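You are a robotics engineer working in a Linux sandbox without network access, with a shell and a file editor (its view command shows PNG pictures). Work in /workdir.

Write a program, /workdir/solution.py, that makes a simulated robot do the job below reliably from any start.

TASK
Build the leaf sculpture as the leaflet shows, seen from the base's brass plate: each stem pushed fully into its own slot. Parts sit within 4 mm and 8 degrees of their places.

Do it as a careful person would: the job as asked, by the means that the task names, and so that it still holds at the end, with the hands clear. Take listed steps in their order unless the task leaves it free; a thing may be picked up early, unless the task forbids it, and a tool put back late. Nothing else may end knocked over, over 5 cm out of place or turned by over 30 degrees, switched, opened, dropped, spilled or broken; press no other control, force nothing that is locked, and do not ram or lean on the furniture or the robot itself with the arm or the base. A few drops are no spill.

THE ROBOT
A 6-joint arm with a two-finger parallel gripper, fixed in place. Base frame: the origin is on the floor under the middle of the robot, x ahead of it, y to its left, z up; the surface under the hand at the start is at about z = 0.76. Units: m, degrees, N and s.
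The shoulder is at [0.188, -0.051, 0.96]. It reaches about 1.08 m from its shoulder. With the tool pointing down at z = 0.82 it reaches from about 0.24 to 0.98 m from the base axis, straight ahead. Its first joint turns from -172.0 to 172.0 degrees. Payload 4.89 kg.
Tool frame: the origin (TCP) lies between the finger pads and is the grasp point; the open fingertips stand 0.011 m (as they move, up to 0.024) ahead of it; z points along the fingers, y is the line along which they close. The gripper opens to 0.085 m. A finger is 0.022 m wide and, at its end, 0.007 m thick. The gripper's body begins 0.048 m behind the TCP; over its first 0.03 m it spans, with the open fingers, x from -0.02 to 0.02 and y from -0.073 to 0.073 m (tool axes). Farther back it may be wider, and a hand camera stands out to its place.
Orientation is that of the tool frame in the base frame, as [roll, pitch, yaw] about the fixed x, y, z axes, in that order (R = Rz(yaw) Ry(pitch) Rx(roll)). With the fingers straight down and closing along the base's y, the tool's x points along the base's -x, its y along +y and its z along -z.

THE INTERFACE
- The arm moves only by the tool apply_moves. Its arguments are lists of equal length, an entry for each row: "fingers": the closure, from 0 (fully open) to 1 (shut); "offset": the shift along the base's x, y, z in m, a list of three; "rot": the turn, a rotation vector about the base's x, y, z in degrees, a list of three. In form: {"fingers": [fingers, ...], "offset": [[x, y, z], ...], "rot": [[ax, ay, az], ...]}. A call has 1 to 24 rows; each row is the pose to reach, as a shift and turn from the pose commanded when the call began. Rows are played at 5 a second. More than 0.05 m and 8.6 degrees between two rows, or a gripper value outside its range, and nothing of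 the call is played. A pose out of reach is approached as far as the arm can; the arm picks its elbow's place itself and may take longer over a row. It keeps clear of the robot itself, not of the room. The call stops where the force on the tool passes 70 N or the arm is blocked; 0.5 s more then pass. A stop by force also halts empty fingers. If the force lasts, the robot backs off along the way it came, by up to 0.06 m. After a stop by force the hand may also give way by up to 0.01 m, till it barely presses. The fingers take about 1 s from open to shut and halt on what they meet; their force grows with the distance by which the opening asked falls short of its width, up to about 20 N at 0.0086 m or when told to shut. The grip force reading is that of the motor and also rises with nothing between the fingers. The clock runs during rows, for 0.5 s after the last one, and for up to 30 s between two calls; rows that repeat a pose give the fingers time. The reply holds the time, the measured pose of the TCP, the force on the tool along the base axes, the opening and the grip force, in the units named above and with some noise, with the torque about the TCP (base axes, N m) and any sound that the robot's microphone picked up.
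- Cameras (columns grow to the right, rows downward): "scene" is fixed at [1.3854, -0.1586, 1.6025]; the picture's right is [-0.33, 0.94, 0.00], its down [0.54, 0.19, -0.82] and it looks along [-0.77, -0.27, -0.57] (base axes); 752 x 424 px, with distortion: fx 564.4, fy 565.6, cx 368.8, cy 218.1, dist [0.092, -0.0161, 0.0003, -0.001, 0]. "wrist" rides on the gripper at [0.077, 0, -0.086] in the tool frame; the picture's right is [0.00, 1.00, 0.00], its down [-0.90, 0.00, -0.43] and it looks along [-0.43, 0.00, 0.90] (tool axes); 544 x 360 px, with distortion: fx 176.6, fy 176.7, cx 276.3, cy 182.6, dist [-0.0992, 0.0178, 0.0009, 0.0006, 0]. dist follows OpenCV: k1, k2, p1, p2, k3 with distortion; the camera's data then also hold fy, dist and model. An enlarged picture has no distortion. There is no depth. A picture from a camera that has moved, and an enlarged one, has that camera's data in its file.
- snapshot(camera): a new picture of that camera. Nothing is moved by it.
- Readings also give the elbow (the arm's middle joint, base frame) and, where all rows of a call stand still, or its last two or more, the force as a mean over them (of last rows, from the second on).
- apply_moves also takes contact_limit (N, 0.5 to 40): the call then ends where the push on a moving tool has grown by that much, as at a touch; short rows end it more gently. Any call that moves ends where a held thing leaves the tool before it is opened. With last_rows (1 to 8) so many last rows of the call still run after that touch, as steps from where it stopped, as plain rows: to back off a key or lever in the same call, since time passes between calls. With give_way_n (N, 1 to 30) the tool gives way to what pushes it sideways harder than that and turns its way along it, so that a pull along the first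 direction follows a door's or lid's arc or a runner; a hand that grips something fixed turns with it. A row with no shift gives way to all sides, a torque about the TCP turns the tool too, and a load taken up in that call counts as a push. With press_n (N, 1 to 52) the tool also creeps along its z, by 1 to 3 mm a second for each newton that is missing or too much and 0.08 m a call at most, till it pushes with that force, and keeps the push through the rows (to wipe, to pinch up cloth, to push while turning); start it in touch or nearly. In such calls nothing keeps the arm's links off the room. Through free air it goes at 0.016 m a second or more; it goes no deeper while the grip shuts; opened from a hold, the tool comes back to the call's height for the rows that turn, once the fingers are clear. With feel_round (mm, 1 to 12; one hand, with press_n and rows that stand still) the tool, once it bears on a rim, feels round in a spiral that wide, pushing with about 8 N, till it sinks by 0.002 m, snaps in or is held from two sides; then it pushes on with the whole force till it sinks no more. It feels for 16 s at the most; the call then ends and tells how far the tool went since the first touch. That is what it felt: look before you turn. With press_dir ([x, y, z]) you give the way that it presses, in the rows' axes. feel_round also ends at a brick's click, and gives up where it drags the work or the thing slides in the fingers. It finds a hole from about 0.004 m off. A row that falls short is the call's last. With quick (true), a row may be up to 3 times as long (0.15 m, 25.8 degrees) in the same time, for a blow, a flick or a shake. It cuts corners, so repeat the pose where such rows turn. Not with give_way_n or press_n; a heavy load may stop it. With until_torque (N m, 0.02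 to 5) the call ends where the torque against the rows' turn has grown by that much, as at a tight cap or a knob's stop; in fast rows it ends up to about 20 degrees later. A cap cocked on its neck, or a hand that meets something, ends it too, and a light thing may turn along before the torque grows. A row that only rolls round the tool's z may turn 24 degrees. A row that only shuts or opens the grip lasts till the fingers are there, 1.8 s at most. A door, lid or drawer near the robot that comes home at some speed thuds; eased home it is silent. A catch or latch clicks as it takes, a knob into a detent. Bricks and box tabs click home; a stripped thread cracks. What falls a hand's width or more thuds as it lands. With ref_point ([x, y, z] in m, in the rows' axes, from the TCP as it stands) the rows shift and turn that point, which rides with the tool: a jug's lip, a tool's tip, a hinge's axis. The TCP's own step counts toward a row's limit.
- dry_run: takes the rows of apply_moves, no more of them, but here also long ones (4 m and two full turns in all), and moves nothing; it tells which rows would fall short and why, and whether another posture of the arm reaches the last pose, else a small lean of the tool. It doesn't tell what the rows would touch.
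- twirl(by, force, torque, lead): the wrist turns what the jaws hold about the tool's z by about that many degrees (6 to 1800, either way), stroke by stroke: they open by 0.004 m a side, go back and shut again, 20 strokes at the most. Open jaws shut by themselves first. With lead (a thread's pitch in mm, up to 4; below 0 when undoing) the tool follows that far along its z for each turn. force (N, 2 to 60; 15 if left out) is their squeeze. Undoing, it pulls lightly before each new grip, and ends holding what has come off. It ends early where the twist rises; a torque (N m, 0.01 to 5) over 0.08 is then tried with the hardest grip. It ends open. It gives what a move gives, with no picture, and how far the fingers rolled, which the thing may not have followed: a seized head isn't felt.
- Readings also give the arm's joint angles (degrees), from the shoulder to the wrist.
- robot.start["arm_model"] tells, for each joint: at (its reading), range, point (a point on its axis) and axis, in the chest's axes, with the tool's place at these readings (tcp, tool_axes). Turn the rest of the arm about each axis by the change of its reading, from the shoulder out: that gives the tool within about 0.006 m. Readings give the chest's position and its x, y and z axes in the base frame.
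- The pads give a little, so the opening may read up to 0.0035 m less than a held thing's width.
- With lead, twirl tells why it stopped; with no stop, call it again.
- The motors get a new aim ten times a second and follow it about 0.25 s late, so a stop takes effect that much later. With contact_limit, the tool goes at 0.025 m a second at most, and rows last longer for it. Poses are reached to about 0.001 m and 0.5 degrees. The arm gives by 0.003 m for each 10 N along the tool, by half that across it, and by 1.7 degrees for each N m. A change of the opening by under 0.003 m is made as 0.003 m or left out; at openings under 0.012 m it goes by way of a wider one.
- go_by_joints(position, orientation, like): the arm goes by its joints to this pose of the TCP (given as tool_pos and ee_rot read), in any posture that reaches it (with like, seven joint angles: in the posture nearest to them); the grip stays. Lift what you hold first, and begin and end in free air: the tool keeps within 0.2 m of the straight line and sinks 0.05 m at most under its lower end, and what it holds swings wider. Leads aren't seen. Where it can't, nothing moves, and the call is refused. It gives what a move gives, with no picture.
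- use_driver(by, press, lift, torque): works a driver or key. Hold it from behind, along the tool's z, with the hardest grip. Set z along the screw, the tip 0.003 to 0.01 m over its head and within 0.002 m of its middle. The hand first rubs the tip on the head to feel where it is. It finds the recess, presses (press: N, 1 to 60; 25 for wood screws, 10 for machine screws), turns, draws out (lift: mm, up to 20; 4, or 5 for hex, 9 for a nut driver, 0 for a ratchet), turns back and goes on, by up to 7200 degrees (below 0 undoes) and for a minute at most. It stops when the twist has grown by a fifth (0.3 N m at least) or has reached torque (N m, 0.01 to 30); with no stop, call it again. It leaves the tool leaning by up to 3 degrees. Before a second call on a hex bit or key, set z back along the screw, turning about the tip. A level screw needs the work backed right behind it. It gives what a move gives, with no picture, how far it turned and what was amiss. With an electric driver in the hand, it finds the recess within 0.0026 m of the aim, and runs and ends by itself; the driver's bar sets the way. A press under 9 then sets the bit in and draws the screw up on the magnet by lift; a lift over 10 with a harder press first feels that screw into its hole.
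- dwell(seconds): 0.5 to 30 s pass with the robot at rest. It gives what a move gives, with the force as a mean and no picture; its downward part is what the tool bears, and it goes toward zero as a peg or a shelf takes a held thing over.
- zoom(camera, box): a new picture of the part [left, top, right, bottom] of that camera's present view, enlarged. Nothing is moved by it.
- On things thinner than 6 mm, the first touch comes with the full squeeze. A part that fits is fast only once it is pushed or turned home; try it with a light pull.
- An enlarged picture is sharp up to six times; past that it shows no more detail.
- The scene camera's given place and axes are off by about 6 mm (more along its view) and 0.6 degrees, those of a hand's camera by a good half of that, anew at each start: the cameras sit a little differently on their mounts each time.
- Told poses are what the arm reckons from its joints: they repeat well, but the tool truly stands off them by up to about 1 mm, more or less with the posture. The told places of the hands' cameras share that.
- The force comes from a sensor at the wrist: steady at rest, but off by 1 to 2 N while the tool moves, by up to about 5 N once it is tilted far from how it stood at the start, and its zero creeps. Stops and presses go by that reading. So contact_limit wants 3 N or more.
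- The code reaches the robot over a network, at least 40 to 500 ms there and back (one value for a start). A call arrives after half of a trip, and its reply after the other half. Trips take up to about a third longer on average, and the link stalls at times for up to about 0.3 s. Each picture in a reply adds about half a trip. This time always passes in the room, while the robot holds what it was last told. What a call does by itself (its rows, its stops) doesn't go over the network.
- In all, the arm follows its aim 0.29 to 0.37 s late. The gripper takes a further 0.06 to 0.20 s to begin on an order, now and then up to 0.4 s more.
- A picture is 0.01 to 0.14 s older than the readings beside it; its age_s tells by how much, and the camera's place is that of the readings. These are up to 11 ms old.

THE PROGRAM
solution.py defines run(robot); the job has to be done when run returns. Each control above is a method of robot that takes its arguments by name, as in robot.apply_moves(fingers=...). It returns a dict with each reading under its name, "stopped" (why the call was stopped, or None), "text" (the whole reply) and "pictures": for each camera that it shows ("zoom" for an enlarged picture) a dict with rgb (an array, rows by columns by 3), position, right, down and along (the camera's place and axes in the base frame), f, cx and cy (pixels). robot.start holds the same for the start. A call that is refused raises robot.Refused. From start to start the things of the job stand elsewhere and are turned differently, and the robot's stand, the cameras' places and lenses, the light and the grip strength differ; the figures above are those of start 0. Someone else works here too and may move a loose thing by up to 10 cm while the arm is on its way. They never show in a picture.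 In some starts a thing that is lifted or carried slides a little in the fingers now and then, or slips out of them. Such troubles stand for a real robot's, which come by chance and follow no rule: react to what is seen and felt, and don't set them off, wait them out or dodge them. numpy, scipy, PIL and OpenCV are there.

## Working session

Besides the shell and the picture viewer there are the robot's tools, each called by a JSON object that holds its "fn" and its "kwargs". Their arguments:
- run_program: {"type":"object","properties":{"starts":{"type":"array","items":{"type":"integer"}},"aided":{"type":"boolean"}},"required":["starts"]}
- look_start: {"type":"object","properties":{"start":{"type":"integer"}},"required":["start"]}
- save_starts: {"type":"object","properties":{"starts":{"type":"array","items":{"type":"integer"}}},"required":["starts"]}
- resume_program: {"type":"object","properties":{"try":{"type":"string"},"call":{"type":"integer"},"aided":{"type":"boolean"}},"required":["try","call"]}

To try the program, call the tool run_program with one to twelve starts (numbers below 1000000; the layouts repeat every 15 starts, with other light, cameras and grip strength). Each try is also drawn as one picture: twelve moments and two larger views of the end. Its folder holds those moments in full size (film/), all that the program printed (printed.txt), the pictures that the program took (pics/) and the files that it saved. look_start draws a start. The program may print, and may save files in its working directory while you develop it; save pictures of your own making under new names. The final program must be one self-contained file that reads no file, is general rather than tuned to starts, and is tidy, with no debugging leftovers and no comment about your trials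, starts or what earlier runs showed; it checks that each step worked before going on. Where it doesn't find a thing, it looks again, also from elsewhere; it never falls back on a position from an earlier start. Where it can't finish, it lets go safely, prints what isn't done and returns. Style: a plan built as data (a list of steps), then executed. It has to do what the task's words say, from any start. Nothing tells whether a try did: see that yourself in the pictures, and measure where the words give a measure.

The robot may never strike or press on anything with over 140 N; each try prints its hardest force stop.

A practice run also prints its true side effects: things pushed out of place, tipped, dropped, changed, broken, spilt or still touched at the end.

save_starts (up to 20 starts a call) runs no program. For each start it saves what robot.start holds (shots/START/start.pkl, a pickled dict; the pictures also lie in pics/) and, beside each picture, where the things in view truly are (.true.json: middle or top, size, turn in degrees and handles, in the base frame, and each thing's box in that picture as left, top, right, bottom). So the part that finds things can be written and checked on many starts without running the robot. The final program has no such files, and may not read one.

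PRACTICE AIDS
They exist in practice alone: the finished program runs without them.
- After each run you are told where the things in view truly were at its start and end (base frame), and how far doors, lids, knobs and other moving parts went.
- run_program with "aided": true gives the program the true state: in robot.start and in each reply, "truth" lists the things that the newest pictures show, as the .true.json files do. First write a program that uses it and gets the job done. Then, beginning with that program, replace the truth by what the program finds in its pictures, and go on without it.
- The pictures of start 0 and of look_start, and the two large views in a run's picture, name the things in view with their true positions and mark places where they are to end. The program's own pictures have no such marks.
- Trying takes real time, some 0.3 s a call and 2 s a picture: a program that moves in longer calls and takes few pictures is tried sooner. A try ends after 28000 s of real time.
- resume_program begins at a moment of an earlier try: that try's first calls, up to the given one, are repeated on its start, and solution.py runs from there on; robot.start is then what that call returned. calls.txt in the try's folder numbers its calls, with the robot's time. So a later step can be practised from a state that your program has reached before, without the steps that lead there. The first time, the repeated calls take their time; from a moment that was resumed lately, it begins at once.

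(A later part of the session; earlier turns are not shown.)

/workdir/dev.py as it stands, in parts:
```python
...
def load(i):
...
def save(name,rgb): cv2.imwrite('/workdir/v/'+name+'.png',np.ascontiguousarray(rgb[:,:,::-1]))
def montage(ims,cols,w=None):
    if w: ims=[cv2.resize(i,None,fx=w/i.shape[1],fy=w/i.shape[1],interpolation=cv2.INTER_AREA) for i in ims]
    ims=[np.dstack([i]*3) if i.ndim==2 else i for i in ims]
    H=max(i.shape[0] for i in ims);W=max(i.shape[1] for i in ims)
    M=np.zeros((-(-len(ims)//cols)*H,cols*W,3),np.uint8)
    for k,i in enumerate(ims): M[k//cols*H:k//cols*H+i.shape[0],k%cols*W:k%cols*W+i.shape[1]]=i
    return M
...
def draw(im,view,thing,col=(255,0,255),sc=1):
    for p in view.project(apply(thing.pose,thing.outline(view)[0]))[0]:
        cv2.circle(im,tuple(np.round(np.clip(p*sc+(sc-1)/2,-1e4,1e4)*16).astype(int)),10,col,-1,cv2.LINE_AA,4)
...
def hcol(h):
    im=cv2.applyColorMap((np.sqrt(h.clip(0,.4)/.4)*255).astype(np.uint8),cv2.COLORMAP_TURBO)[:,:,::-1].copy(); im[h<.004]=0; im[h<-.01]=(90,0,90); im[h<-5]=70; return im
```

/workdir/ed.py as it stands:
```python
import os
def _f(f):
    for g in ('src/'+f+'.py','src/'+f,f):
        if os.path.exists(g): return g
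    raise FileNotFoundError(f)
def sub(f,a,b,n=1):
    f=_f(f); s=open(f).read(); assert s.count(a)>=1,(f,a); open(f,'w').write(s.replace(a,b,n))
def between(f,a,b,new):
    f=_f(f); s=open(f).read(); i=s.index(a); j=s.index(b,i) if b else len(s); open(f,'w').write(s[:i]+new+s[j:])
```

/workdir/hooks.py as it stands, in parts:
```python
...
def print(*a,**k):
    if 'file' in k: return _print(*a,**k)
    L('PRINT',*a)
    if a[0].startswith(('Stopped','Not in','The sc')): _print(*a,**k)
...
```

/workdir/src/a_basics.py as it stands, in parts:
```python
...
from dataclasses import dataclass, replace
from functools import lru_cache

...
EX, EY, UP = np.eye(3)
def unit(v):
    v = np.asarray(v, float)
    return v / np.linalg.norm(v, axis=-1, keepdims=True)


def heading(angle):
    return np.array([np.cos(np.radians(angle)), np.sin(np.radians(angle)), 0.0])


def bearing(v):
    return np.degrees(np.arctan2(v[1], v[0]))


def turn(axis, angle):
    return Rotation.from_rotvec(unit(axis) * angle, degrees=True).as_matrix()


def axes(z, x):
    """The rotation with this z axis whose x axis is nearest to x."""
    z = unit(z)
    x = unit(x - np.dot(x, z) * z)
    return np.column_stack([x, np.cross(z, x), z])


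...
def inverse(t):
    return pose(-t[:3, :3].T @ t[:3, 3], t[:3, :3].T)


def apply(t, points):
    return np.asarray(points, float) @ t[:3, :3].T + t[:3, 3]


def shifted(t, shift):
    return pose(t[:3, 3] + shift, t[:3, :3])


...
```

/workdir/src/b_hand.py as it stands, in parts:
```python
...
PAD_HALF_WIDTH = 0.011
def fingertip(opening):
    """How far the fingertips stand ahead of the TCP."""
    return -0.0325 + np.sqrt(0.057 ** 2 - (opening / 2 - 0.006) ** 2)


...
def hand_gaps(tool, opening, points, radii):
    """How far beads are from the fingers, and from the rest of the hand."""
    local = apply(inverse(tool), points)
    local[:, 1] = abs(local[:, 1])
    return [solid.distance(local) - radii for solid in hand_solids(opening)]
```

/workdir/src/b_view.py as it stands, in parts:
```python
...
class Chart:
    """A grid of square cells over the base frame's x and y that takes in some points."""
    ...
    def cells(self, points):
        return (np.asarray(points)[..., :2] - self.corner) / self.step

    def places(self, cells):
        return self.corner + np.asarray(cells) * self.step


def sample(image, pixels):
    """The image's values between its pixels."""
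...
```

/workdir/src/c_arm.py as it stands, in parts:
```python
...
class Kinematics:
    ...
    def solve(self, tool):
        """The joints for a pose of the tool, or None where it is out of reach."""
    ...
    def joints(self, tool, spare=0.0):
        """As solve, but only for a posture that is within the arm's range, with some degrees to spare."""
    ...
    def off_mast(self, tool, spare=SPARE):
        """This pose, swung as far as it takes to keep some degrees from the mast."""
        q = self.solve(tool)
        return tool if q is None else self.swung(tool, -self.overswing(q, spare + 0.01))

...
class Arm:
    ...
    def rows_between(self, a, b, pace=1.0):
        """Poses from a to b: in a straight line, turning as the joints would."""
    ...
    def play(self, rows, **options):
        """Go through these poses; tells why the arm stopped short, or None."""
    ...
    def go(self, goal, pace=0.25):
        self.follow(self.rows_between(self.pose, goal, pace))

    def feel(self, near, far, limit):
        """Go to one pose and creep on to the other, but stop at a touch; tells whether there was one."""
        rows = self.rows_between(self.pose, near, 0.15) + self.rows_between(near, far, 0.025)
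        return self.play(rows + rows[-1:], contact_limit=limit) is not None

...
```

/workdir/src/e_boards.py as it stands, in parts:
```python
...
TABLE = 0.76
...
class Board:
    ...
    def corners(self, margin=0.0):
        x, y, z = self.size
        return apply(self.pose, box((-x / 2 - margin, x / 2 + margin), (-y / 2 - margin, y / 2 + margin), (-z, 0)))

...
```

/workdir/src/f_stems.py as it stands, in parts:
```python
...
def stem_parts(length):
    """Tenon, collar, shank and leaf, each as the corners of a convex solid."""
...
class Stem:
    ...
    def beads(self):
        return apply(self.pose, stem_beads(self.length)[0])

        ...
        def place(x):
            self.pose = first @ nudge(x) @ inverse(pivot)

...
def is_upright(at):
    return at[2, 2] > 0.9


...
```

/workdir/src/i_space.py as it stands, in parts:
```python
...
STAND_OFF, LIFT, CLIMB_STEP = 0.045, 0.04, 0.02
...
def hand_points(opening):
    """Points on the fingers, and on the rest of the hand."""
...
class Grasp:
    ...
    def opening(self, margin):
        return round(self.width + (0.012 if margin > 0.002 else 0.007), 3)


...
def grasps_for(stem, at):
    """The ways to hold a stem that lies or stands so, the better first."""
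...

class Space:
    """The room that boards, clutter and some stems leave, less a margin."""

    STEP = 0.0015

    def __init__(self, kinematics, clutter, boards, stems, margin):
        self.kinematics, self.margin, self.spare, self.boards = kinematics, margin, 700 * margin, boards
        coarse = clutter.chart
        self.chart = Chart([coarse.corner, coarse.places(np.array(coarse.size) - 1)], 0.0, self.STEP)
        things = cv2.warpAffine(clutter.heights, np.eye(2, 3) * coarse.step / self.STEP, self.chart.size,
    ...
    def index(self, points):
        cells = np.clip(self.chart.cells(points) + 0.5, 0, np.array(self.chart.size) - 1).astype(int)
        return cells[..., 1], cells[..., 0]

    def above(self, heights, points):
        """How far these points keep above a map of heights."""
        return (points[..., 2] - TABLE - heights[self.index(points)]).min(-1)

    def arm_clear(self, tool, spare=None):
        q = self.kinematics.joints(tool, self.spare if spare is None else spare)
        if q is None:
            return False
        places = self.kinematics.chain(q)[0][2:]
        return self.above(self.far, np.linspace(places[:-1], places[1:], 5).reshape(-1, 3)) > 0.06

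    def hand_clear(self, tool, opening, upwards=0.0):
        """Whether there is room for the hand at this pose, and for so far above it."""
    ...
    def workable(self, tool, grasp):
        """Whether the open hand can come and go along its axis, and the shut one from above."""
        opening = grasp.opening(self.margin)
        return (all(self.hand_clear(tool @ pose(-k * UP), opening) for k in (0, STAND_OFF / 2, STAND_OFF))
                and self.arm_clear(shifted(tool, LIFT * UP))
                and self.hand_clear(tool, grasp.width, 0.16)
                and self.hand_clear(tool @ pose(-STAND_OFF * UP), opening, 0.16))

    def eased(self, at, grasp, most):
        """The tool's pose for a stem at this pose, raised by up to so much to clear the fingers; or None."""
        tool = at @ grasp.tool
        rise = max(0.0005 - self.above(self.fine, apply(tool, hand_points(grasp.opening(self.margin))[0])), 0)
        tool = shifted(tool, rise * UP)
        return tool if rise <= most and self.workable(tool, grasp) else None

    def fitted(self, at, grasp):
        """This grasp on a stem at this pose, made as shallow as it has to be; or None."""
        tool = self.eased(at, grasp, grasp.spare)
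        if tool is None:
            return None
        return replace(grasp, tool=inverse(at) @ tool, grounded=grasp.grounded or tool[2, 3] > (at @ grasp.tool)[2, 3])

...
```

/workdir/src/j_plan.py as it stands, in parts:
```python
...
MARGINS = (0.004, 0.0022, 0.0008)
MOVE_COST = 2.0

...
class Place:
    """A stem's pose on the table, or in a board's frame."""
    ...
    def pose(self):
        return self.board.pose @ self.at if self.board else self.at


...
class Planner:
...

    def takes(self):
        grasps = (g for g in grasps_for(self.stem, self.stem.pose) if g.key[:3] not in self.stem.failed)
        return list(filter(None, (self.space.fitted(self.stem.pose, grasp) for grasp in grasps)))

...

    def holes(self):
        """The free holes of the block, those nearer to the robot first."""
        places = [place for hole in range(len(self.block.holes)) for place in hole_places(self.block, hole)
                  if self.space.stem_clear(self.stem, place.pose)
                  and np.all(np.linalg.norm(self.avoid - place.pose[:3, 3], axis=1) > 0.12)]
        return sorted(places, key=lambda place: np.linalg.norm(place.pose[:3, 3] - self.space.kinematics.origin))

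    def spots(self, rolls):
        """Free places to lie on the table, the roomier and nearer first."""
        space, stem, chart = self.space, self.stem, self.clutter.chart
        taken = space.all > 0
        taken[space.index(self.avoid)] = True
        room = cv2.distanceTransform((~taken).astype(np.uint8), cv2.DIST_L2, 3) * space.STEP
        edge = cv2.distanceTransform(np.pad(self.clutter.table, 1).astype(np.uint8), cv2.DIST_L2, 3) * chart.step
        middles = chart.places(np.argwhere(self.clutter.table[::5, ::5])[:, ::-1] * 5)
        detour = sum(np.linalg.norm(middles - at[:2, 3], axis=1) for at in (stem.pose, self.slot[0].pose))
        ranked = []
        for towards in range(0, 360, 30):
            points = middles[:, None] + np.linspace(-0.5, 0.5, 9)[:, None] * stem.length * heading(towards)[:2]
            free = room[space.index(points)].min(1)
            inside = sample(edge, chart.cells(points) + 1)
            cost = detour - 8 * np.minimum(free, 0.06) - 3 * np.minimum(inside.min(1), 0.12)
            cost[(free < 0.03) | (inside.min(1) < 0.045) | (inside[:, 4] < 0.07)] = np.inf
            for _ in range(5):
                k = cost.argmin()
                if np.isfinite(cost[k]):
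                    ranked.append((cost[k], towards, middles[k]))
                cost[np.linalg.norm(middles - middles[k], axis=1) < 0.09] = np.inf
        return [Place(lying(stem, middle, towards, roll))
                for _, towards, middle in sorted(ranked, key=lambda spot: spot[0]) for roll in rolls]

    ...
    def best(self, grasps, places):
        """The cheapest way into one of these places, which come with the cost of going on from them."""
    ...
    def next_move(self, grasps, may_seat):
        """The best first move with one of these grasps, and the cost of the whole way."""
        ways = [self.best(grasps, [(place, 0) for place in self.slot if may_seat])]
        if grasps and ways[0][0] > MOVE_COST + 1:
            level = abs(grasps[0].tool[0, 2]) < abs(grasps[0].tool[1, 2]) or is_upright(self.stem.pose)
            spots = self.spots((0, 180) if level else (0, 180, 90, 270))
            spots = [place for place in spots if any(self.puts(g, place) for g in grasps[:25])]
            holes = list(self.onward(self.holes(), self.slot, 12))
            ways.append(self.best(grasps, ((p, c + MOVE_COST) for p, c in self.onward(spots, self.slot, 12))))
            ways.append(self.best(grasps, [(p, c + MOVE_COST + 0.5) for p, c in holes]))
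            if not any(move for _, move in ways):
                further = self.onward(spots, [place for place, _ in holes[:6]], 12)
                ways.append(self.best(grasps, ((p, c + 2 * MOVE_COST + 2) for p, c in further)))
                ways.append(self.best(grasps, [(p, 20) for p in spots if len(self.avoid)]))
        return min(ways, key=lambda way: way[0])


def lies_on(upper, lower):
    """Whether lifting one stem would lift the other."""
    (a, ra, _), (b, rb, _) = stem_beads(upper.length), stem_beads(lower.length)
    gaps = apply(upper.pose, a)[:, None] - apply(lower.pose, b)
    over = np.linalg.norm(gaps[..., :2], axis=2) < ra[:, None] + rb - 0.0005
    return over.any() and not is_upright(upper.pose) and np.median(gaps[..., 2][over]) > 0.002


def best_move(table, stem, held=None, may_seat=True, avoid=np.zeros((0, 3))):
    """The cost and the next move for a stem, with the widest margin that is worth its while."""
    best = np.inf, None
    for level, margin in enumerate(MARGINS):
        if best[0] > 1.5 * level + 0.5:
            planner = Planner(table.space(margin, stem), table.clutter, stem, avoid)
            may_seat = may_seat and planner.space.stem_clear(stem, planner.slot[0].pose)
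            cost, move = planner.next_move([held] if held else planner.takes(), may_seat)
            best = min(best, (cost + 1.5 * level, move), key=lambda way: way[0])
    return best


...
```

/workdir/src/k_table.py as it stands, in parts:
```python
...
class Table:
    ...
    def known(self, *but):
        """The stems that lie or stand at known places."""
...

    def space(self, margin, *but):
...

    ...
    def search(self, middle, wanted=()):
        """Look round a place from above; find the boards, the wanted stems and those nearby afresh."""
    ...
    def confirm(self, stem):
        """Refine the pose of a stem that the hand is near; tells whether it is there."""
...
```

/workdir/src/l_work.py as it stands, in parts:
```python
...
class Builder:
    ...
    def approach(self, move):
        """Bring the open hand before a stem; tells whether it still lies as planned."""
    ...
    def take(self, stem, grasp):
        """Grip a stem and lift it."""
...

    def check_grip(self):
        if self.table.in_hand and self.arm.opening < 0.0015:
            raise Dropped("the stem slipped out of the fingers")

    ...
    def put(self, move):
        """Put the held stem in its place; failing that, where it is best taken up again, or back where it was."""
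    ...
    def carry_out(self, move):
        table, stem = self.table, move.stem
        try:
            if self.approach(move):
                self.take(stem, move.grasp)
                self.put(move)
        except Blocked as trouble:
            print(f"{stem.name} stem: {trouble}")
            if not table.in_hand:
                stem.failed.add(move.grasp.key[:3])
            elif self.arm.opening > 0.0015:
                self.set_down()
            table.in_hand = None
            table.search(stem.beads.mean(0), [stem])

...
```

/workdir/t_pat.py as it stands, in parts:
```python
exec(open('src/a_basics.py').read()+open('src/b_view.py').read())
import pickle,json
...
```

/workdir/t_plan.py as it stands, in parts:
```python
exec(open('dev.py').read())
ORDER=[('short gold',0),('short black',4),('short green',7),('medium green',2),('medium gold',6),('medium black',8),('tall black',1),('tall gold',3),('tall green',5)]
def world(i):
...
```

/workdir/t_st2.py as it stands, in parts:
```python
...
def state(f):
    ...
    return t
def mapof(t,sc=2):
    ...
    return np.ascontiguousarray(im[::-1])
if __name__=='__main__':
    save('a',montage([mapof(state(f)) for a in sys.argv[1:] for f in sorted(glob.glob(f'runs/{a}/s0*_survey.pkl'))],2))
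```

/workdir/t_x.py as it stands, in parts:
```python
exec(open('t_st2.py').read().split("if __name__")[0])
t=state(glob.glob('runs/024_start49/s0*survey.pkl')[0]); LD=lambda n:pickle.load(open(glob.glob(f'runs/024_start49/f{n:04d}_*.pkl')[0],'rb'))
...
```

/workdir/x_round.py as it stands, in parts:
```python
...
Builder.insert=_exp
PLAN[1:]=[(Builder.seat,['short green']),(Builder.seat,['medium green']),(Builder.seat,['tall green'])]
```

```bash
cd /workdir; export OMP_NUM_THREADS=1 OPENBLAS_NUM_THREADS=1; cat dev.py | head -60; cat > t_st3.py <<'EOF'
exec(open('t_st2.py').read().split("if __name__")[0])
def local(t,s,half=0.14,step=0.0006):
    c=t.clutter
    mid=apply(s.pose,UP*s.length/2); ch=Chart(mid,half,step)
    P=ch.places(np.indices(ch.size[::-1]).transpose(1,2,0)[...,::-1]); ix=np.clip(c.chart.cells(P)+.5,0,np.array(c.chart.size)-1).astype(int)
    im=np.full((*ch.size[::-1],3),235,np.uint8); im[~c.table[ix[...,1],ix[...,0]]]=190; h=c.heights[ix[...,1],ix[...,0]]; im[h>0]=hcol(h)[h>0]
    for b in t.boards: cv2.fillConvexPoly(im,cv2.convexHull(ch.cells(b.corners()).astype(np.int32)),(200,170,130))
    for o in sorted(t.known(),key=lambda o:apply(o.pose,UP*o.length/2)[2]):
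        for p in stem_parts(o.length):
            hull=cv2.convexHull((ch.cells(apply(o.pose,p))*16).astype(np.int32))
            cv2.fillConvexPoly(im,hull,dict(gold=(200,160,0),green=(0,130,60),black=(30,30,30))[o.colour],cv2.LINE_AA,4)
            if o is s: cv2.polylines(im,[hull],True,(255,0,0),1,cv2.LINE_AA,4)
    im=np.ascontiguousarray(im[::-1])
    cv2.putText(im,f'{s.name} z %.0f %.0f roll %.0f'%(1e3*(s.pose[2,3]-TABLE),1e3*(apply(s.pose,UP*s.length)[2]-TABLE),bearing(s.pose[2,:2])),(2,14),0,.45,(0,0,255),1,cv2.LINE_AA)
    im[-1]=0; im[:,-1]=0
    return im
if __name__=='__main__':
    ims=[]
    for f,n in (('runs/025_start65/s0267_nomove.pkl','short black'),('runs/025_start67/s0345_nomove.pkl','medium green'),('runs/025_start70/s0319_nomove.pkl','short gold'),('runs/025_start65/s0542_nomove.pkl','short black'),('runs/025_start67/s0620_nomove.pkl','medium green'),('runs/025_start70/s0594_nomove.pkl','short gold')):
        t=state(f); s=next(s for s in t.stems if s.name==n); ims.append(local(t,s)); print(f,n,s.failed,t.arm.kinematics.barred)
    save('a',montage(ims,3))
EOF
python t_st3.py
```

```text
import glob,pickle,time,sys,os
exec(''.join(open(f).read() for f in sorted(glob.glob('/workdir/src/[a-y]*.py'))))
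def load(i):
    f=glob.glob(f'/workdir/runs/01[34]_start{i+15}/data.pkl')[0]
    d=pickle.load(open(f,'rb')); st=d['start']
    d['cams']={k:Camera(k,st['pictures'][k]) for k in('scene','wrist')}
    d['T']={t['name']:t for t in st['truth']}
    d['views']=[]
    for s in d['shots']:
        v=View(d['cams'][s['cam']],s['pics']); v.tag=s['tag']; v.tool=s['tool']; v.opening=s['opening']; d['views'].append(v)
    return d
def save(name,rgb): cv2.imwrite('/workdir/v/'+name+'.png',np.ascontiguousarray(rgb[:,:,::-1]))
def montage(ims,cols,w=None):
    if w: ims=[cv2.resize(i,None,fx=w/i.shape[1],fy=w/i.shape[1],interpolation=cv2.INTER_AREA) for i in ims]
    ims=[np.dstack([i]*3) if i.ndim==2 else i for i in ims]
    H=max(i.shape[0] for i in ims);W=max(i.shape[1] for i in ims)
    M=np.zeros((-(-len(ims)//cols)*H,cols*W,3),np.uint8)
    for k,i in enumerate(ims): M[k//cols*H:k//cols*H+i.shape[0],k%cols*W:k%cols*W+i.shape[1]]=i
    return M
def loadc(i):
    d=load(i); c=pickle.load(open(f'/workdir/v/cal{i}.pkl','rb'))
    for k in('wrist','scene'): d['cams'][k].error=c[k]
    d['base'],d['block']=sculpture_base(),packing_block(); d['base'].pose=c['base']; d['block'].pose=c['block']
    for v in d['views']:
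        if v.camera.name=='wrist':
            P=finger_parts(v.opening)[:3]; v.clear=v.clear&1-v.cover([apply(v.tool,p*[1,s,1]) for p in P for s in(1,-1)],.002); v.framed=v.clear
    d['S']=[v for v in d['views'] if v.tag=='survey']
    for c in d['cams'].values(): c.table_colour=np.median(np.vstack([v.rgb[v.clear>0][::11] for v in d['S'] if v.camera is c]),0).astype(np.float32)
    return d
def draw(im,view,thing,col=(255,0,255),sc=1):
    for p in view.project(apply(thing.pose,thing.outline(view)[0]))[0]:
        cv2.circle(im,tuple(np.round(np.clip(p*sc+(sc-1)/2,-1e4,1e4)*16).astype(int)),10,col,-1,cv2.LINE_AA,4)
def truth_poses(t):
    L=t['size'][2]; out=[]; c=np.array(t['centre'])
    w=max(t['foot_top_z'][1]-t['foot_top_z'][0],0)
    for az in range(0,360,10):
        z=heading(az)*np.sin(np.radians(t['tilt']))+UP*np.cos(np.radians(t['tilt']))
        for r in range(0,180,15):
            R=axes(z,heading(az+90))@turn(UP,r); out.append(pose(c-z*L/2,R))
        if t['tilt']<1: break
    return out
def load2(n,find=True):
    f=glob.glob(f'/workdir/runs/*_start{n}/data.pkl')[0]; cache=f'/workdir/v/w{n}.pkl'
    d=pickle.load(open(f,'rb')); st=d['start']; d['T']={t['name']:t for t in st['truth']}
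    C=d['cams']={k:Camera(k,st['pictures'][k]) for k in('scene','wrist')}
    def mk(x):
        v=View.__new__(View); v.__dict__.update(x); v.camera=C[x['camera']]; v.framed=v.clear; return v
    V=d['views']=[mk(x) for x in d['views']]; d['pairs']=[(V[k],mk(x)) for k,x in d['pairs']]
    W=[v for v in V if v.camera.name=='wrist']; S=[v for v in V if v.camera.name=='scene']; d['S']=W+S[1:]
    for c in C.values(): c.table_colour=np.median(np.vstack([v.rgb[v.clear>0][::11] for v in d['S'] if v.camera is c]),0).astype(np.float32)
    B=d['B']=base,block=sculpture_base(),packing_block(); d['base'],d['block']=B
    d['stems']=[Stem(a,c,B) for a in LENGTHS for c in COLOURS]
    if os.path.exists(cache):
        base.pose,block.pose,C['wrist'].error,C['scene'].error,P=pickle.load(open(cache,'rb'))
        for s,p in zip(d['stems'],P): s.pose=p
        return d
    for b,r in zip(B,d['rough']): m,b.pose=b.match(dark_spots(W,Chart(r[:3,3],0.3,0.001),b.top))
    calibrate(C['wrist'],B,W,.025,True); calibrate(C['scene'],B,S,.06,False)
    T=d['T']['sculpture base']; print(n,'base err',np.round((base.pose[:2,3]-T['centre'][:2])*1e3,1),end=' ')
    find_stems(d['stems'],d['S'],np.vstack([base.corners(.1),block.corners(.27)]))
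runs/025_start65/s0267_nomove.pkl short black set() []
runs/025_start67/s0345_nomove.pkl medium green set() []
runs/025_start70/s0319_nomove.pkl short gold set() []
runs/025_start65/s0542_nomove.pkl short black set() []
runs/025_start67/s0620_nomove.pkl medium green set() []
runs/025_start70/s0594_nomove.pkl short gold set() []
```

View /workdir/v/a.png

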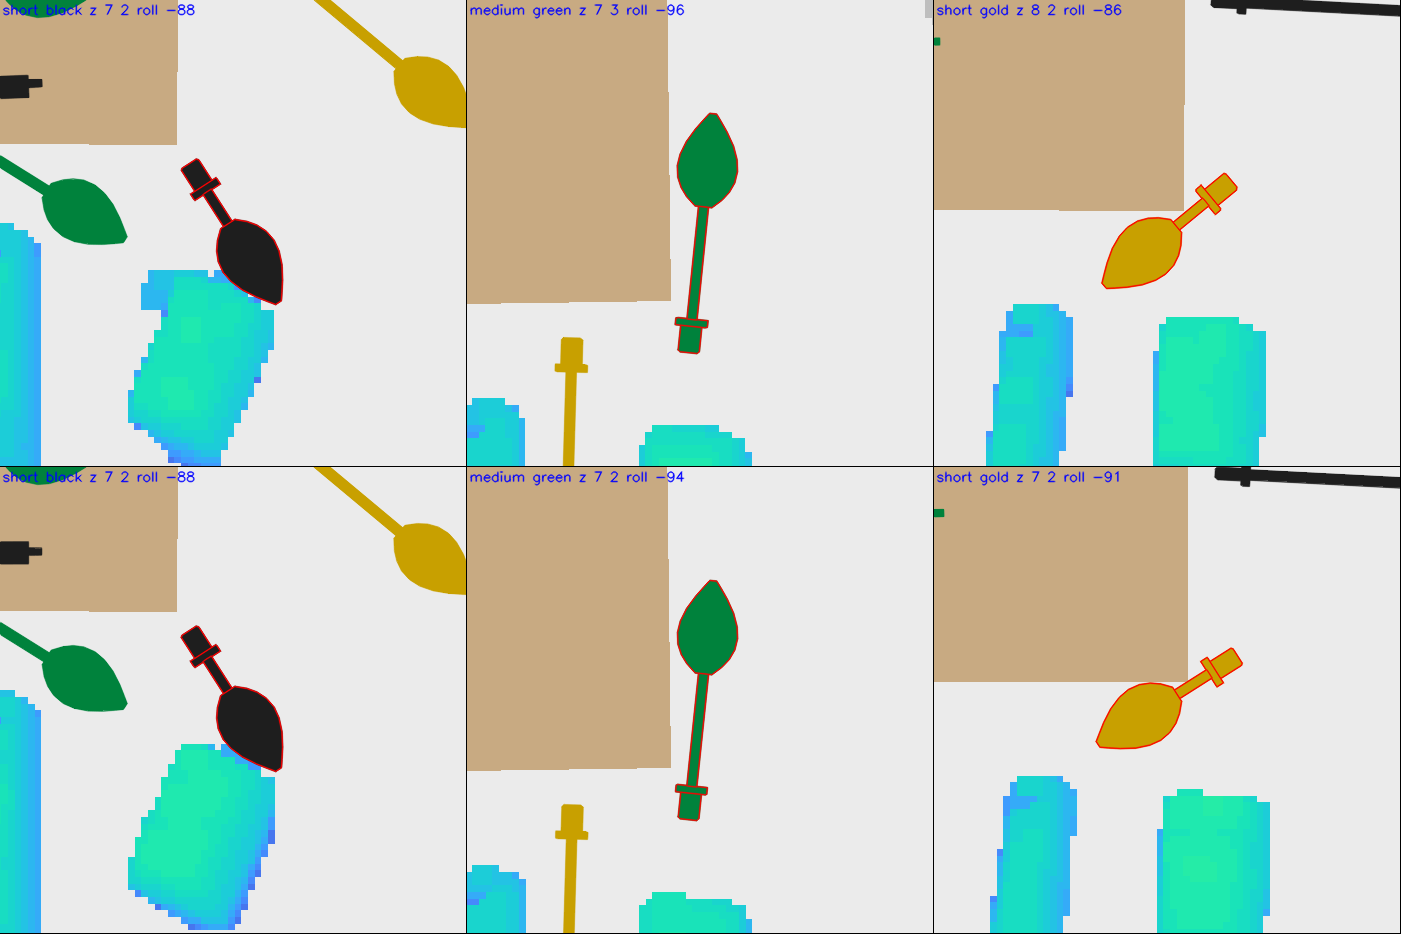

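```bash
cd /workdir; export OMP_NUM_THREADS=1 OPENBLAS_NUM_THREADS=1; cat > t_why.py <<'EOF'
exec(open('t_st3.py').read().split("if __name__")[0])
from collections import Counter
def why(sp,tool,opening,upwards=0):
    fingers, body = (apply(tool, points) for points in hand_points(opening))
    if sp.above(sp.fine,fingers)<0: return 'fingers'
    if sp.above(sp.rough,body)<0.003+sp.margin: return 'body'
    rises = np.arange(0, upwards + 0.001, 0.012)
    points = (sp.points - rises[:, None, None] * UP).reshape(-1, 3)
    near = np.linalg.norm(points - apply(tool, -0.07 * UP), axis=1) < 0.14
    if near.any():
        f,b = hand_gaps(tool, opening, points[near], np.tile(sp.radii, len(rises))[near])
        if f.min() < sp.margin or b.min() < sp.margin + 0.001: return 'standing'
    if sp.kinematics.joints(tool,sp.spare) is None: return 'reach'
    if not sp.arm_clear(tool): return 'armclutter'
def whyg(sp,at,g):
    tool=at@g.tool; o=g.opening(sp.margin)
    rise = max(0.0005 - sp.above(sp.fine, apply(tool, hand_points(o)[0])), 0)
    if rise>g.spare: return 'rise'
    tool=shifted(tool,rise*UP)
    for k in (0,.0225,.045):
        w=why(sp,tool@pose(-k*UP),o)
        if w: return w+str(k)
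    if not sp.arm_clear(shifted(tool,LIFT*UP)): return 'lift'
    w=why(sp,tool,g.width,.16)
    if w: return 'up'+w
    w=why(sp,tool@pose(-.045*UP),o,.16)
    if w: return 'upo'+w
    return 'OK'
if __name__=='__main__':
  ims=[]
  for f,n in (('runs/025_start65/s0267_nomove.pkl','short black'),('runs/025_start67/s0345_nomove.pkl','medium green'),('runs/025_start70/s0319_nomove.pkl','short gold')):
    t=state(f); s=next(s for s in t.stems if s.name==n); ims.append(mapof(t))
    print(f,n,'r',np.linalg.norm(s.pose[:2,3]-t.arm.kinematics.origin[:2]))
    for m in (.0008,):
        sp=t.space(m,s); G=grasps_for(s,s.pose); C={}
        for g in G: C.setdefault(g.key[0],Counter())[whyg(sp,s.pose,g)]+=1
        for k,c in C.items(): print('  ',m,k,dict(c))
  save('a',montage(ims,2))
EOF
python t_why.py
```

```text
Traceback (most recent call last):
  File "/workdir/t_why.py", line 1, in <module>
    exec(open('t_st3.py').read().split("if __name__")[0])
    ~~~~^^^^^^^^^^^^^^^^^^^^^^^^^^^^^^^^^^^^^^^^^^^^^^^^^
  File "<string>", line 1
    exec(open('t_st2.py').read().split("
                                       ^
SyntaxError: unterminated string literal (detected at line 1)
```

View /workdir/v/a.png

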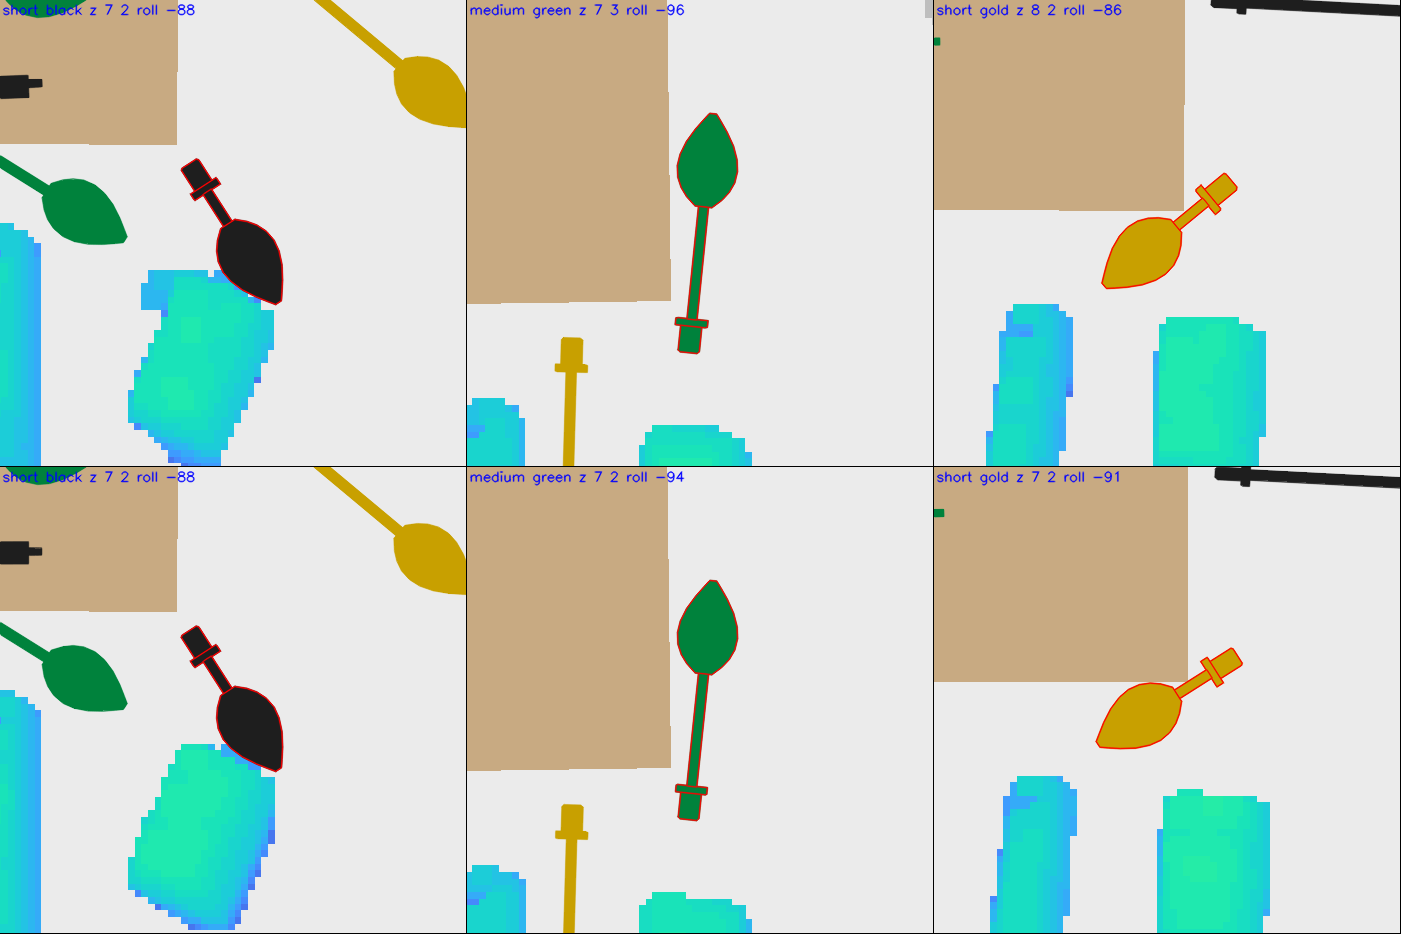

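```bash
cd /workdir; export OMP_NUM_THREADS=1 OPENBLAS_NUM_THREADS=1; python - <<'EOF'
a=open('t_st2.py').read().split("if __name__")[0]
b=open('t_st3.py').read().split("\n",1)[1].split("if __name__")[0]
c=open('t_why.py').read().split("\n",1)[1]
open('dev2.py','w').write(a+b+c.split("if __name__")[0])
open('t_why.py','w').write("exec(open('dev2.py').read())\nif __name__"+c.split("if __name__")[1])
EOF
python t_why.py
```

```text
runs/025_start65/s0267_nomove.pkl short black r 0.9021338385595443
   0.0008 shank {'body0': 7, 'rise': 8, 'armclutter0': 1, 'standing0': 3, 'reach0': 1}
   0.0008 collar {'reach0': 11, 'body0': 4, 'armclutter0': 2, 'standing0': 3, 'rise': 10}
   0.0008 edges {'rise': 30}
   0.0008 flange {'reach0': 18, 'armclutter0': 2, 'body0': 2}
runs/025_start67/s0345_nomove.pkl medium green r 0.9470880513378472
   0.0008 shank {'rise': 548}
   0.0008 collar {'rise': 24}
   0.0008 edges {'rise': 24}
   0.0008 flange {'reach0': 12, 'rise': 12}
runs/025_start70/s0319_nomove.pkl short gold r 0.8709002481554153
   0.0008 shank {'rise': 16}
   0.0008 collar {'rise': 24}
   0.0008 edges {'rise': 24}
   0.0008 flange {'rise': 18, 'reach0': 4, 'armclutter0': 1, 'reach0.0225': 1}
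```

View /workdir/v/a.png

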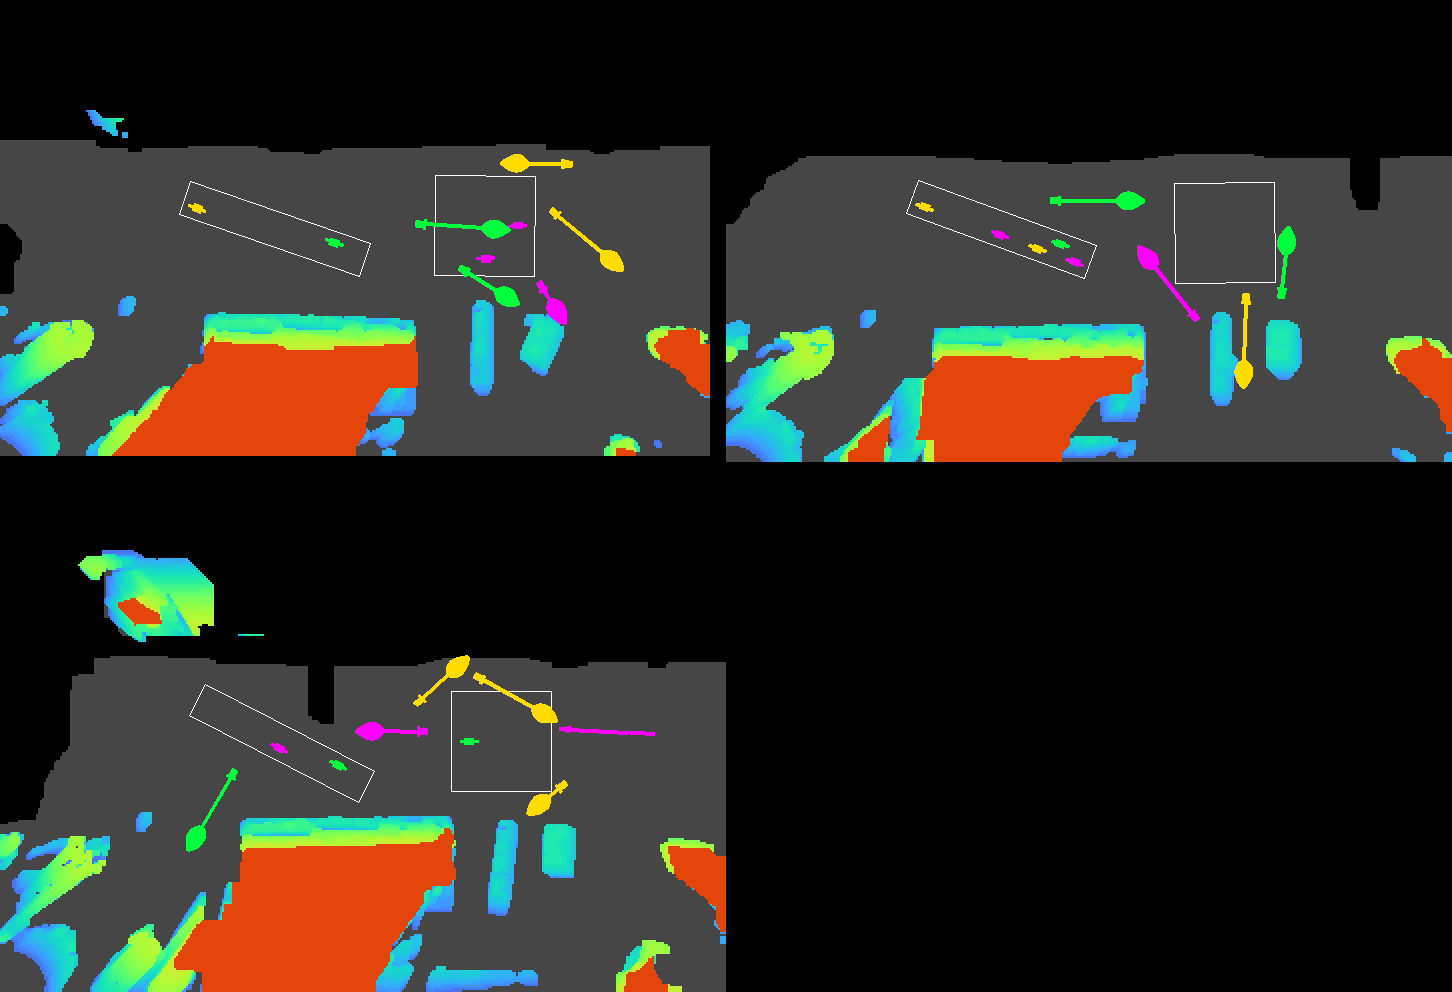

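```bash
cd /workdir; export OMP_NUM_THREADS=1 OPENBLAS_NUM_THREADS=1; cat > t_x.py <<'EOF'
exec(open('dev2.py').read())
for f,n in (('runs/025_start65/s0267_nomove.pkl','short black'),('runs/025_start67/s0345_nomove.pkl','medium green'),('runs/025_start70/s0319_nomove.pkl','short gold')):
    t=state(f); s=next(s for s in t.stems if s.name==n); K=t.arm.kinematics
    print(n,K.origin.round(3),K.upper,K.fore,K.side,K.reach,K.link, s.pose[:3,3].round(3))
    p=apply(s.pose,UP*.018); out=unit((p-K.origin)*[1,1,0])
    for lean in (0,5,10,15,20,30,45):
        z=-UP*np.cos(np.radians(lean))+out*np.sin(np.radians(lean))
        T=pose(p-z*.02,axes(z,out)); q=K.solve(T); print('  ',lean,None if q is None else q.round(0), K.joints(T) is not None)
print(K.limits)
EOF
python t_x.py; grep -o '"arm_model.*' -r start0 2>/dev/null | head -1 | cut -c1-100; python - <<'EOF'
import pickle,glob,numpy as np
for i in (5,7,10):
    f=glob.glob(f'/workdir/shots/{i}/start.pkl')
    if f:
        s=pickle.load(open(f[0],'rb')); print(i,s['chest position'],s['arm_model']['point'][0],s['arm_model']['range'])
EOF
```

```text
short black [0.06 0.   0.96] 0.42499643476297816 0.3920269512966791 0.13405478 0.24206227999999996 0.09997448163810871 [ 0.691 -0.645  0.767]
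   0 [-54.  80.  12.  91.  90. 172.] True
   5 [-54.  71.  30. 106.  89. 171.] True
   10 [-55.  67.  40. 117.  88. 171.] True
   15 [-55.  64.  48. 127.  88. 171.] True
   20 [-55.  62.  55. 137.  87. 171.] True
   30 [-56.  61.  65. 155.  85. 172.] True
   45 [-56.  62.  73. 180.  83. 173.] True
medium green [0.06 0.   0.96] 0.42495196930204543 0.3920182393606386 0.13398902999999998 0.24197198000000003 0.09998687996141849 [ 0.746 -0.653  0.767]
   0 None False
   5 [-51.  77.  19. 101.  89. 172.] True
   10 [-51.  71.  33. 114.  89. 171.] True
   15 [-52.  67.  42. 124.  88. 171.] True
   20 [-52.  65.  50. 134.  87. 171.] True
   30 [-52.  63.  60. 152.  85. 172.] True
   45 [-53.  64.  69. 178.  83. 173.] True
short gold [0.06 0.   0.96] 0.42503229691135924 0.3920813945559834 0.13395236 0.24204144 0.09992960245343438 [ 0.762 -0.516  0.768]
   0 [-46.  64.  43. 107.  90. 171.] True
   5 [-47.  61.  52. 117.  89. 171.] True
   10 [-47.  58.  58. 127.  88. 171.] True
   15 [-47.  56.  64. 136.  88. 171.] True
   20 [-47.  55.  70. 144.  87. 171.] True
   30 [-48.  54.  78. 162.  85. 171.] True
   45 [-49.  57.  85. 187.  82. 172.] True
[[-169.  169.]
 [ -94.  111.]
 [   8.  156.]
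 [  -6.  231.]
 [  14.  166.]
 [-174.  174.]]
5 [-0.0002, 0.0001, 0.96] [0.06, 0.0, 0.0] [[-170.0, 170.0], [-95.0, 112.0], [0.0, 0.0], [2.0, 164.0], [-66.0, 273.0], [-170.0, 170.0], [-175.0, 175.0]]
7 [0.0001, -0.0002, 0.96] [0.06, 0.0, 0.0] [[-170.0, 170.0], [-95.0, 112.0], [0.0, 0.0], [2.0, 164.0], [-66.0, 273.0], [-170.0, 170.0], [-175.0, 175.0]]
10 [0.0001, 0.0, 0.9599] [0.06, 0.0, 0.0] [[-170.0, 170.0], [-95.0, 112.0], [0.0, 0.0], [2.0, 164.0], [-66.0, 273.0], [-170.0, 170.0], [-175.0, 175.0]]
```

```bash
cd /workdir; export OMP_NUM_THREADS=1 OPENBLAS_NUM_THREADS=1; cp -r src src_bak_1140; cat > e2.py <<'EOF'
from ed import *
sub('a_basics.py','from functools import lru_cache','from functools import cached_property, lru_cache')
sub('i_space.py','''class Space:
''','''def presses_for(stem):
    """The ways to set the fingertips on the leaf of a stem that lies on the table."""
    across = stem.pose[:3, 0]
    top = apply(stem.pose, (stem.length - 0.031) * UP) + (0.002 + 0.016 * abs(across[2])) * UP
    presses = []
    for lean, yaw, aside in itertools.product((0, 15, -15, 30, -30), range(0, 360, 30), (0, 0.007, -0.007)):
        rotation = turn(UP, yaw) @ turn(EY, 180 + lean)
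        edge = rotation @ [np.sign(lean) * -PAD_HALF_WIDTH, 0, fingertip(0.01)]
        tool = inverse(stem.pose) @ pose(top + aside * across * [1, 1, 0] - edge, rotation)
        presses.append(Grasp(tool, 0.0, 0.0, abs(lean) / 60 + 60 * abs(aside), ("press", aside, yaw // 90, lean, 1)))
    return sorted(presses, key=lambda press: press.cost)


class Space:
''')
between('j_plan.py','''    def takes(self):''','''    def holes(self):''','''    @cached_property
    def distances(self):
        """Maps of the distance from things (below zero within them), and from the table's edge."""
        taken = self.space.all > 0
        taken[self.space.index(self.avoid)] = True
        outside, inside, inland = (cv2.distanceTransform(mask.astype(np.uint8), cv2.DIST_L2, 3)
                                   for mask in (~taken, taken, np.pad(self.clutter.table, 1)))
        return (outside - inside) * self.space.STEP, inland * self.clutter.chart.step

    def room(self, points):
        return self.distances[0][self.space.index(points)]

    def inland(self, points):
        return sample(self.distances[1], self.clutter.chart.cells(points) + 1)

    def usable(self, grasps):
        """Those of these grasps for which there is room where the stem is now."""
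        untried = (grasp for grasp in grasps if grasp.key[:3] not in self.stem.failed)
        return list(filter(None, (self.space.fitted(self.stem.pose, grasp) for grasp in untried)))

    def puts(self, grasp, place):
        if place.board and (grasp.key[0] not in ("shank", "leaf") or grasp.manner in self.stem.unsuited):
            return False
        if grasp.key[0] == "press":
            path = np.linspace(self.stem.pose, place.pose, 8) @ grasp.tool
            return (all(self.space.hand_clear(tool, grasp.opening(self.space.margin)) for tool in path)
                    and self.space.workable(path[-1], grasp))
        return self.space.eased(place.pose, grasp, 0.0005 if place.board else 0.007) is not None

''')
between('j_plan.py','''        space, stem, chart = self.space, self.stem, self.clutter.chart''','''        detour = ''','''        stem = self.stem
        middles = self.clutter.chart.places(np.argwhere(self.clutter.table[::5, ::5])[:, ::-1] * 5)
''')
sub('j_plan.py','''            free = room[space.index(points)].min(1)
            inside = sample(edge, chart.cells(points) + 1)
''','''            free, inside = self.room(points).min(1), self.inland(points)
''')
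sub('j_plan.py','''        return min(ways, key=lambda way: way[0])


def lies_on''','''        return min(ways, key=lambda way: way[0])

    def draw_out(self):
        """The best way to draw the stem along the table to where it can be taken, and the cost of that."""
        stem, places = self.stem, []
        grasps, least = grasps_for(stem, stem.pose), np.minimum(self.room(stem.beads), 0.008) - 0.0015
        for far, towards in itertools.product((0.025, 0.05, 0.08, 0.12), range(0, 360, 20)):
            path = stem.beads + np.linspace(0, far, 12)[:, None, None] * heading(towards)
            if np.all(self.room(path) > least) and self.inland(path[-1]).min() > 0.03:
                at = shifted(stem.pose, far * heading(towards))
                cost = next((grasp.cost for grasp in grasps if self.space.fitted(at, grasp)), np.inf)
                places.append((Place(at), cost + 10 * far + 60 * max(0.03 - self.room(path[-1]).min(), 0) + DRAW_COST))
        places = sorted((entry for entry in places if np.isfinite(entry[1])), key=lambda entry: entry[1])
        return self.best(self.usable(presses_for(stem)), places)


def lies_on''')
sub('j_plan.py','MOVE_COST = 2.0','MOVE_COST, DRAW_COST = 2.0, 7.0')
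sub('j_plan.py','''            cost, move = planner.next_move([held] if held else planner.takes(), may_seat)
''','''            cost, move = planner.next_move([held] if held else planner.usable(grasps_for(stem, stem.pose)), may_seat)
            if cost > DRAW_COST and not held and not is_upright(stem.pose):
                cost, move = min((cost, move), planner.draw_out(), key=lambda way: way[0])
''')
sub('l_work.py','''    def check_grip(self):''','''    def draw(self, move):
        """Set the fingertips lightly on a stem's leaf and draw it along the table."""
        arm, stem = self.arm, move.stem
        tool, shift = stem.pose @ move.grasp.tool, (move.place.pose - stem.pose)[:3, 3] * [1, 1, 0]
        stem.failed.add(move.grasp.key[:3])
        arm.go(shifted(tool, 0.012 * UP))
        if arm.feel(shifted(tool, 0.006 * UP), shifted(tool, -0.003 * UP), self.TOUCH):
            rows = arm.rows_between(arm.pose, shifted(arm.pose, shift), 0.13)
            arm.play([arm.pose] * 2 + rows, press_n=self.TOUCH, press_dir=[0, 0, -1])
            stem.pose = shifted(stem.pose, (arm.pose - tool)[:3, 3] * [1, 1, 0])
        arm.go(shifted(arm.pose, 0.012 * UP))
        arm.go(arm.kinematics.off_mast(arm.pose @ pose((0.012 - STAND_OFF) * UP), 0.0))
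        if not self.table.confirm(stem):
            self.table.search(stem.beads.mean(0), [stem])

    def check_grip(self):''')
sub('l_work.py','''            if self.approach(move):
                self.take(stem, move.grasp)
                self.put(move)
''','''            if not self.approach(move):
                return
            if move.grasp.key[0] == "press":
                self.draw(move)
            else:
                self.take(stem, move.grasp)
                self.put(move)
''')
EOF
python e2.py; cat > t_x.py <<'EOF'
exec(open('dev2.py').read())
for f,n in (('runs/025_start65/s0267_nomove.pkl','short black'),('runs/025_start67/s0345_nomove.pkl','medium green'),('runs/025_start70/s0319_nomove.pkl','short gold')):
    t=state(f); s=next(s for s in t.stems if s.name==n); K=t.arm.kinematics
    p=presses_for(s)
    for g in p[::40]:
        T=s.pose@g.tool; P=apply(T,hand_points(.012)[0]); print(g.key,(P[P[:,2]<P[:,2].min()+.0003].mean(0)-apply(s.pose,UP*(s.length-.031))).round(4))
    t0=time.time(); c,m=best_move(t,s); print(n,c,m and (m.grasp.key,m.margin,(m.place.pose-s.pose)[:3,3].round(3)),time.time()-t0)
    if m:
        s.pose=m.place.pose; t0=time.time(); c,m=best_move(t,s); print('   then',c,m and (m.grasp.key,m.margin,m.place.board is t.base),time.time()-t0)
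EOF
python t_x.py
```

```text
('press', 0, 0, 0, 1) [ 0.0005 -0.      0.0024]
('press', 0.007, 0, 0, 1) [-0.0056 -0.0034  0.0024]
('press', 0, 2, -30, 1) [-0.     -0.      0.0024]
('press', 0.007, 2, -15, 1) [-0.0059 -0.0038  0.0024]
('press', 0.007, 0, -30, 1) [-0.0059 -0.0038  0.0024]
short black inf None 1.914759635925293
('press', 0, 0, 0, 1) [0.0005 0.     0.0038]
('press', 0.007, 0, 0, 1) [ 0.0072 -0.0003  0.0038]
('press', 0, 2, -30, 1) [-0.     -0.      0.0038]
('press', 0.007, 2, -15, 1) [ 0.0069 -0.0007  0.0038]
('press', 0.007, 0, -30, 1) [ 0.0069 -0.0007  0.0038]
medium green 7.2547999999999995 (('press', 0, 0, 0, 1), 0.004, array([0.025, 0.   , 0.   ])) 3.4074819087982178
   then 0.05479999999999975 (('shank', 2, 2, 45, 1), 0.004, True) 0.4104599952697754
('press', 0, 0, 0, 1) [0.0005 0.     0.0032]
('press', 0.007, 0, 0, 1) [-0.0042  0.0058  0.0032]
('press', 0, 2, -30, 1) [-0.     -0.      0.0032]
('press', 0.007, 2, -15, 1) [-0.0045  0.0054  0.0032]
('press', 0.007, 0, -30, 1) [-0.0045  0.0054  0.0032]
short gold 10.93265 (('press', 0, 0, 15, 1), 0.004, array([0.05, 0.  , 0.  ])) 1.6144793033599854
   then 8.970536187398434 (('collar', 1, 2, 0, 1), 0.004, False) 4.690022706985474
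```

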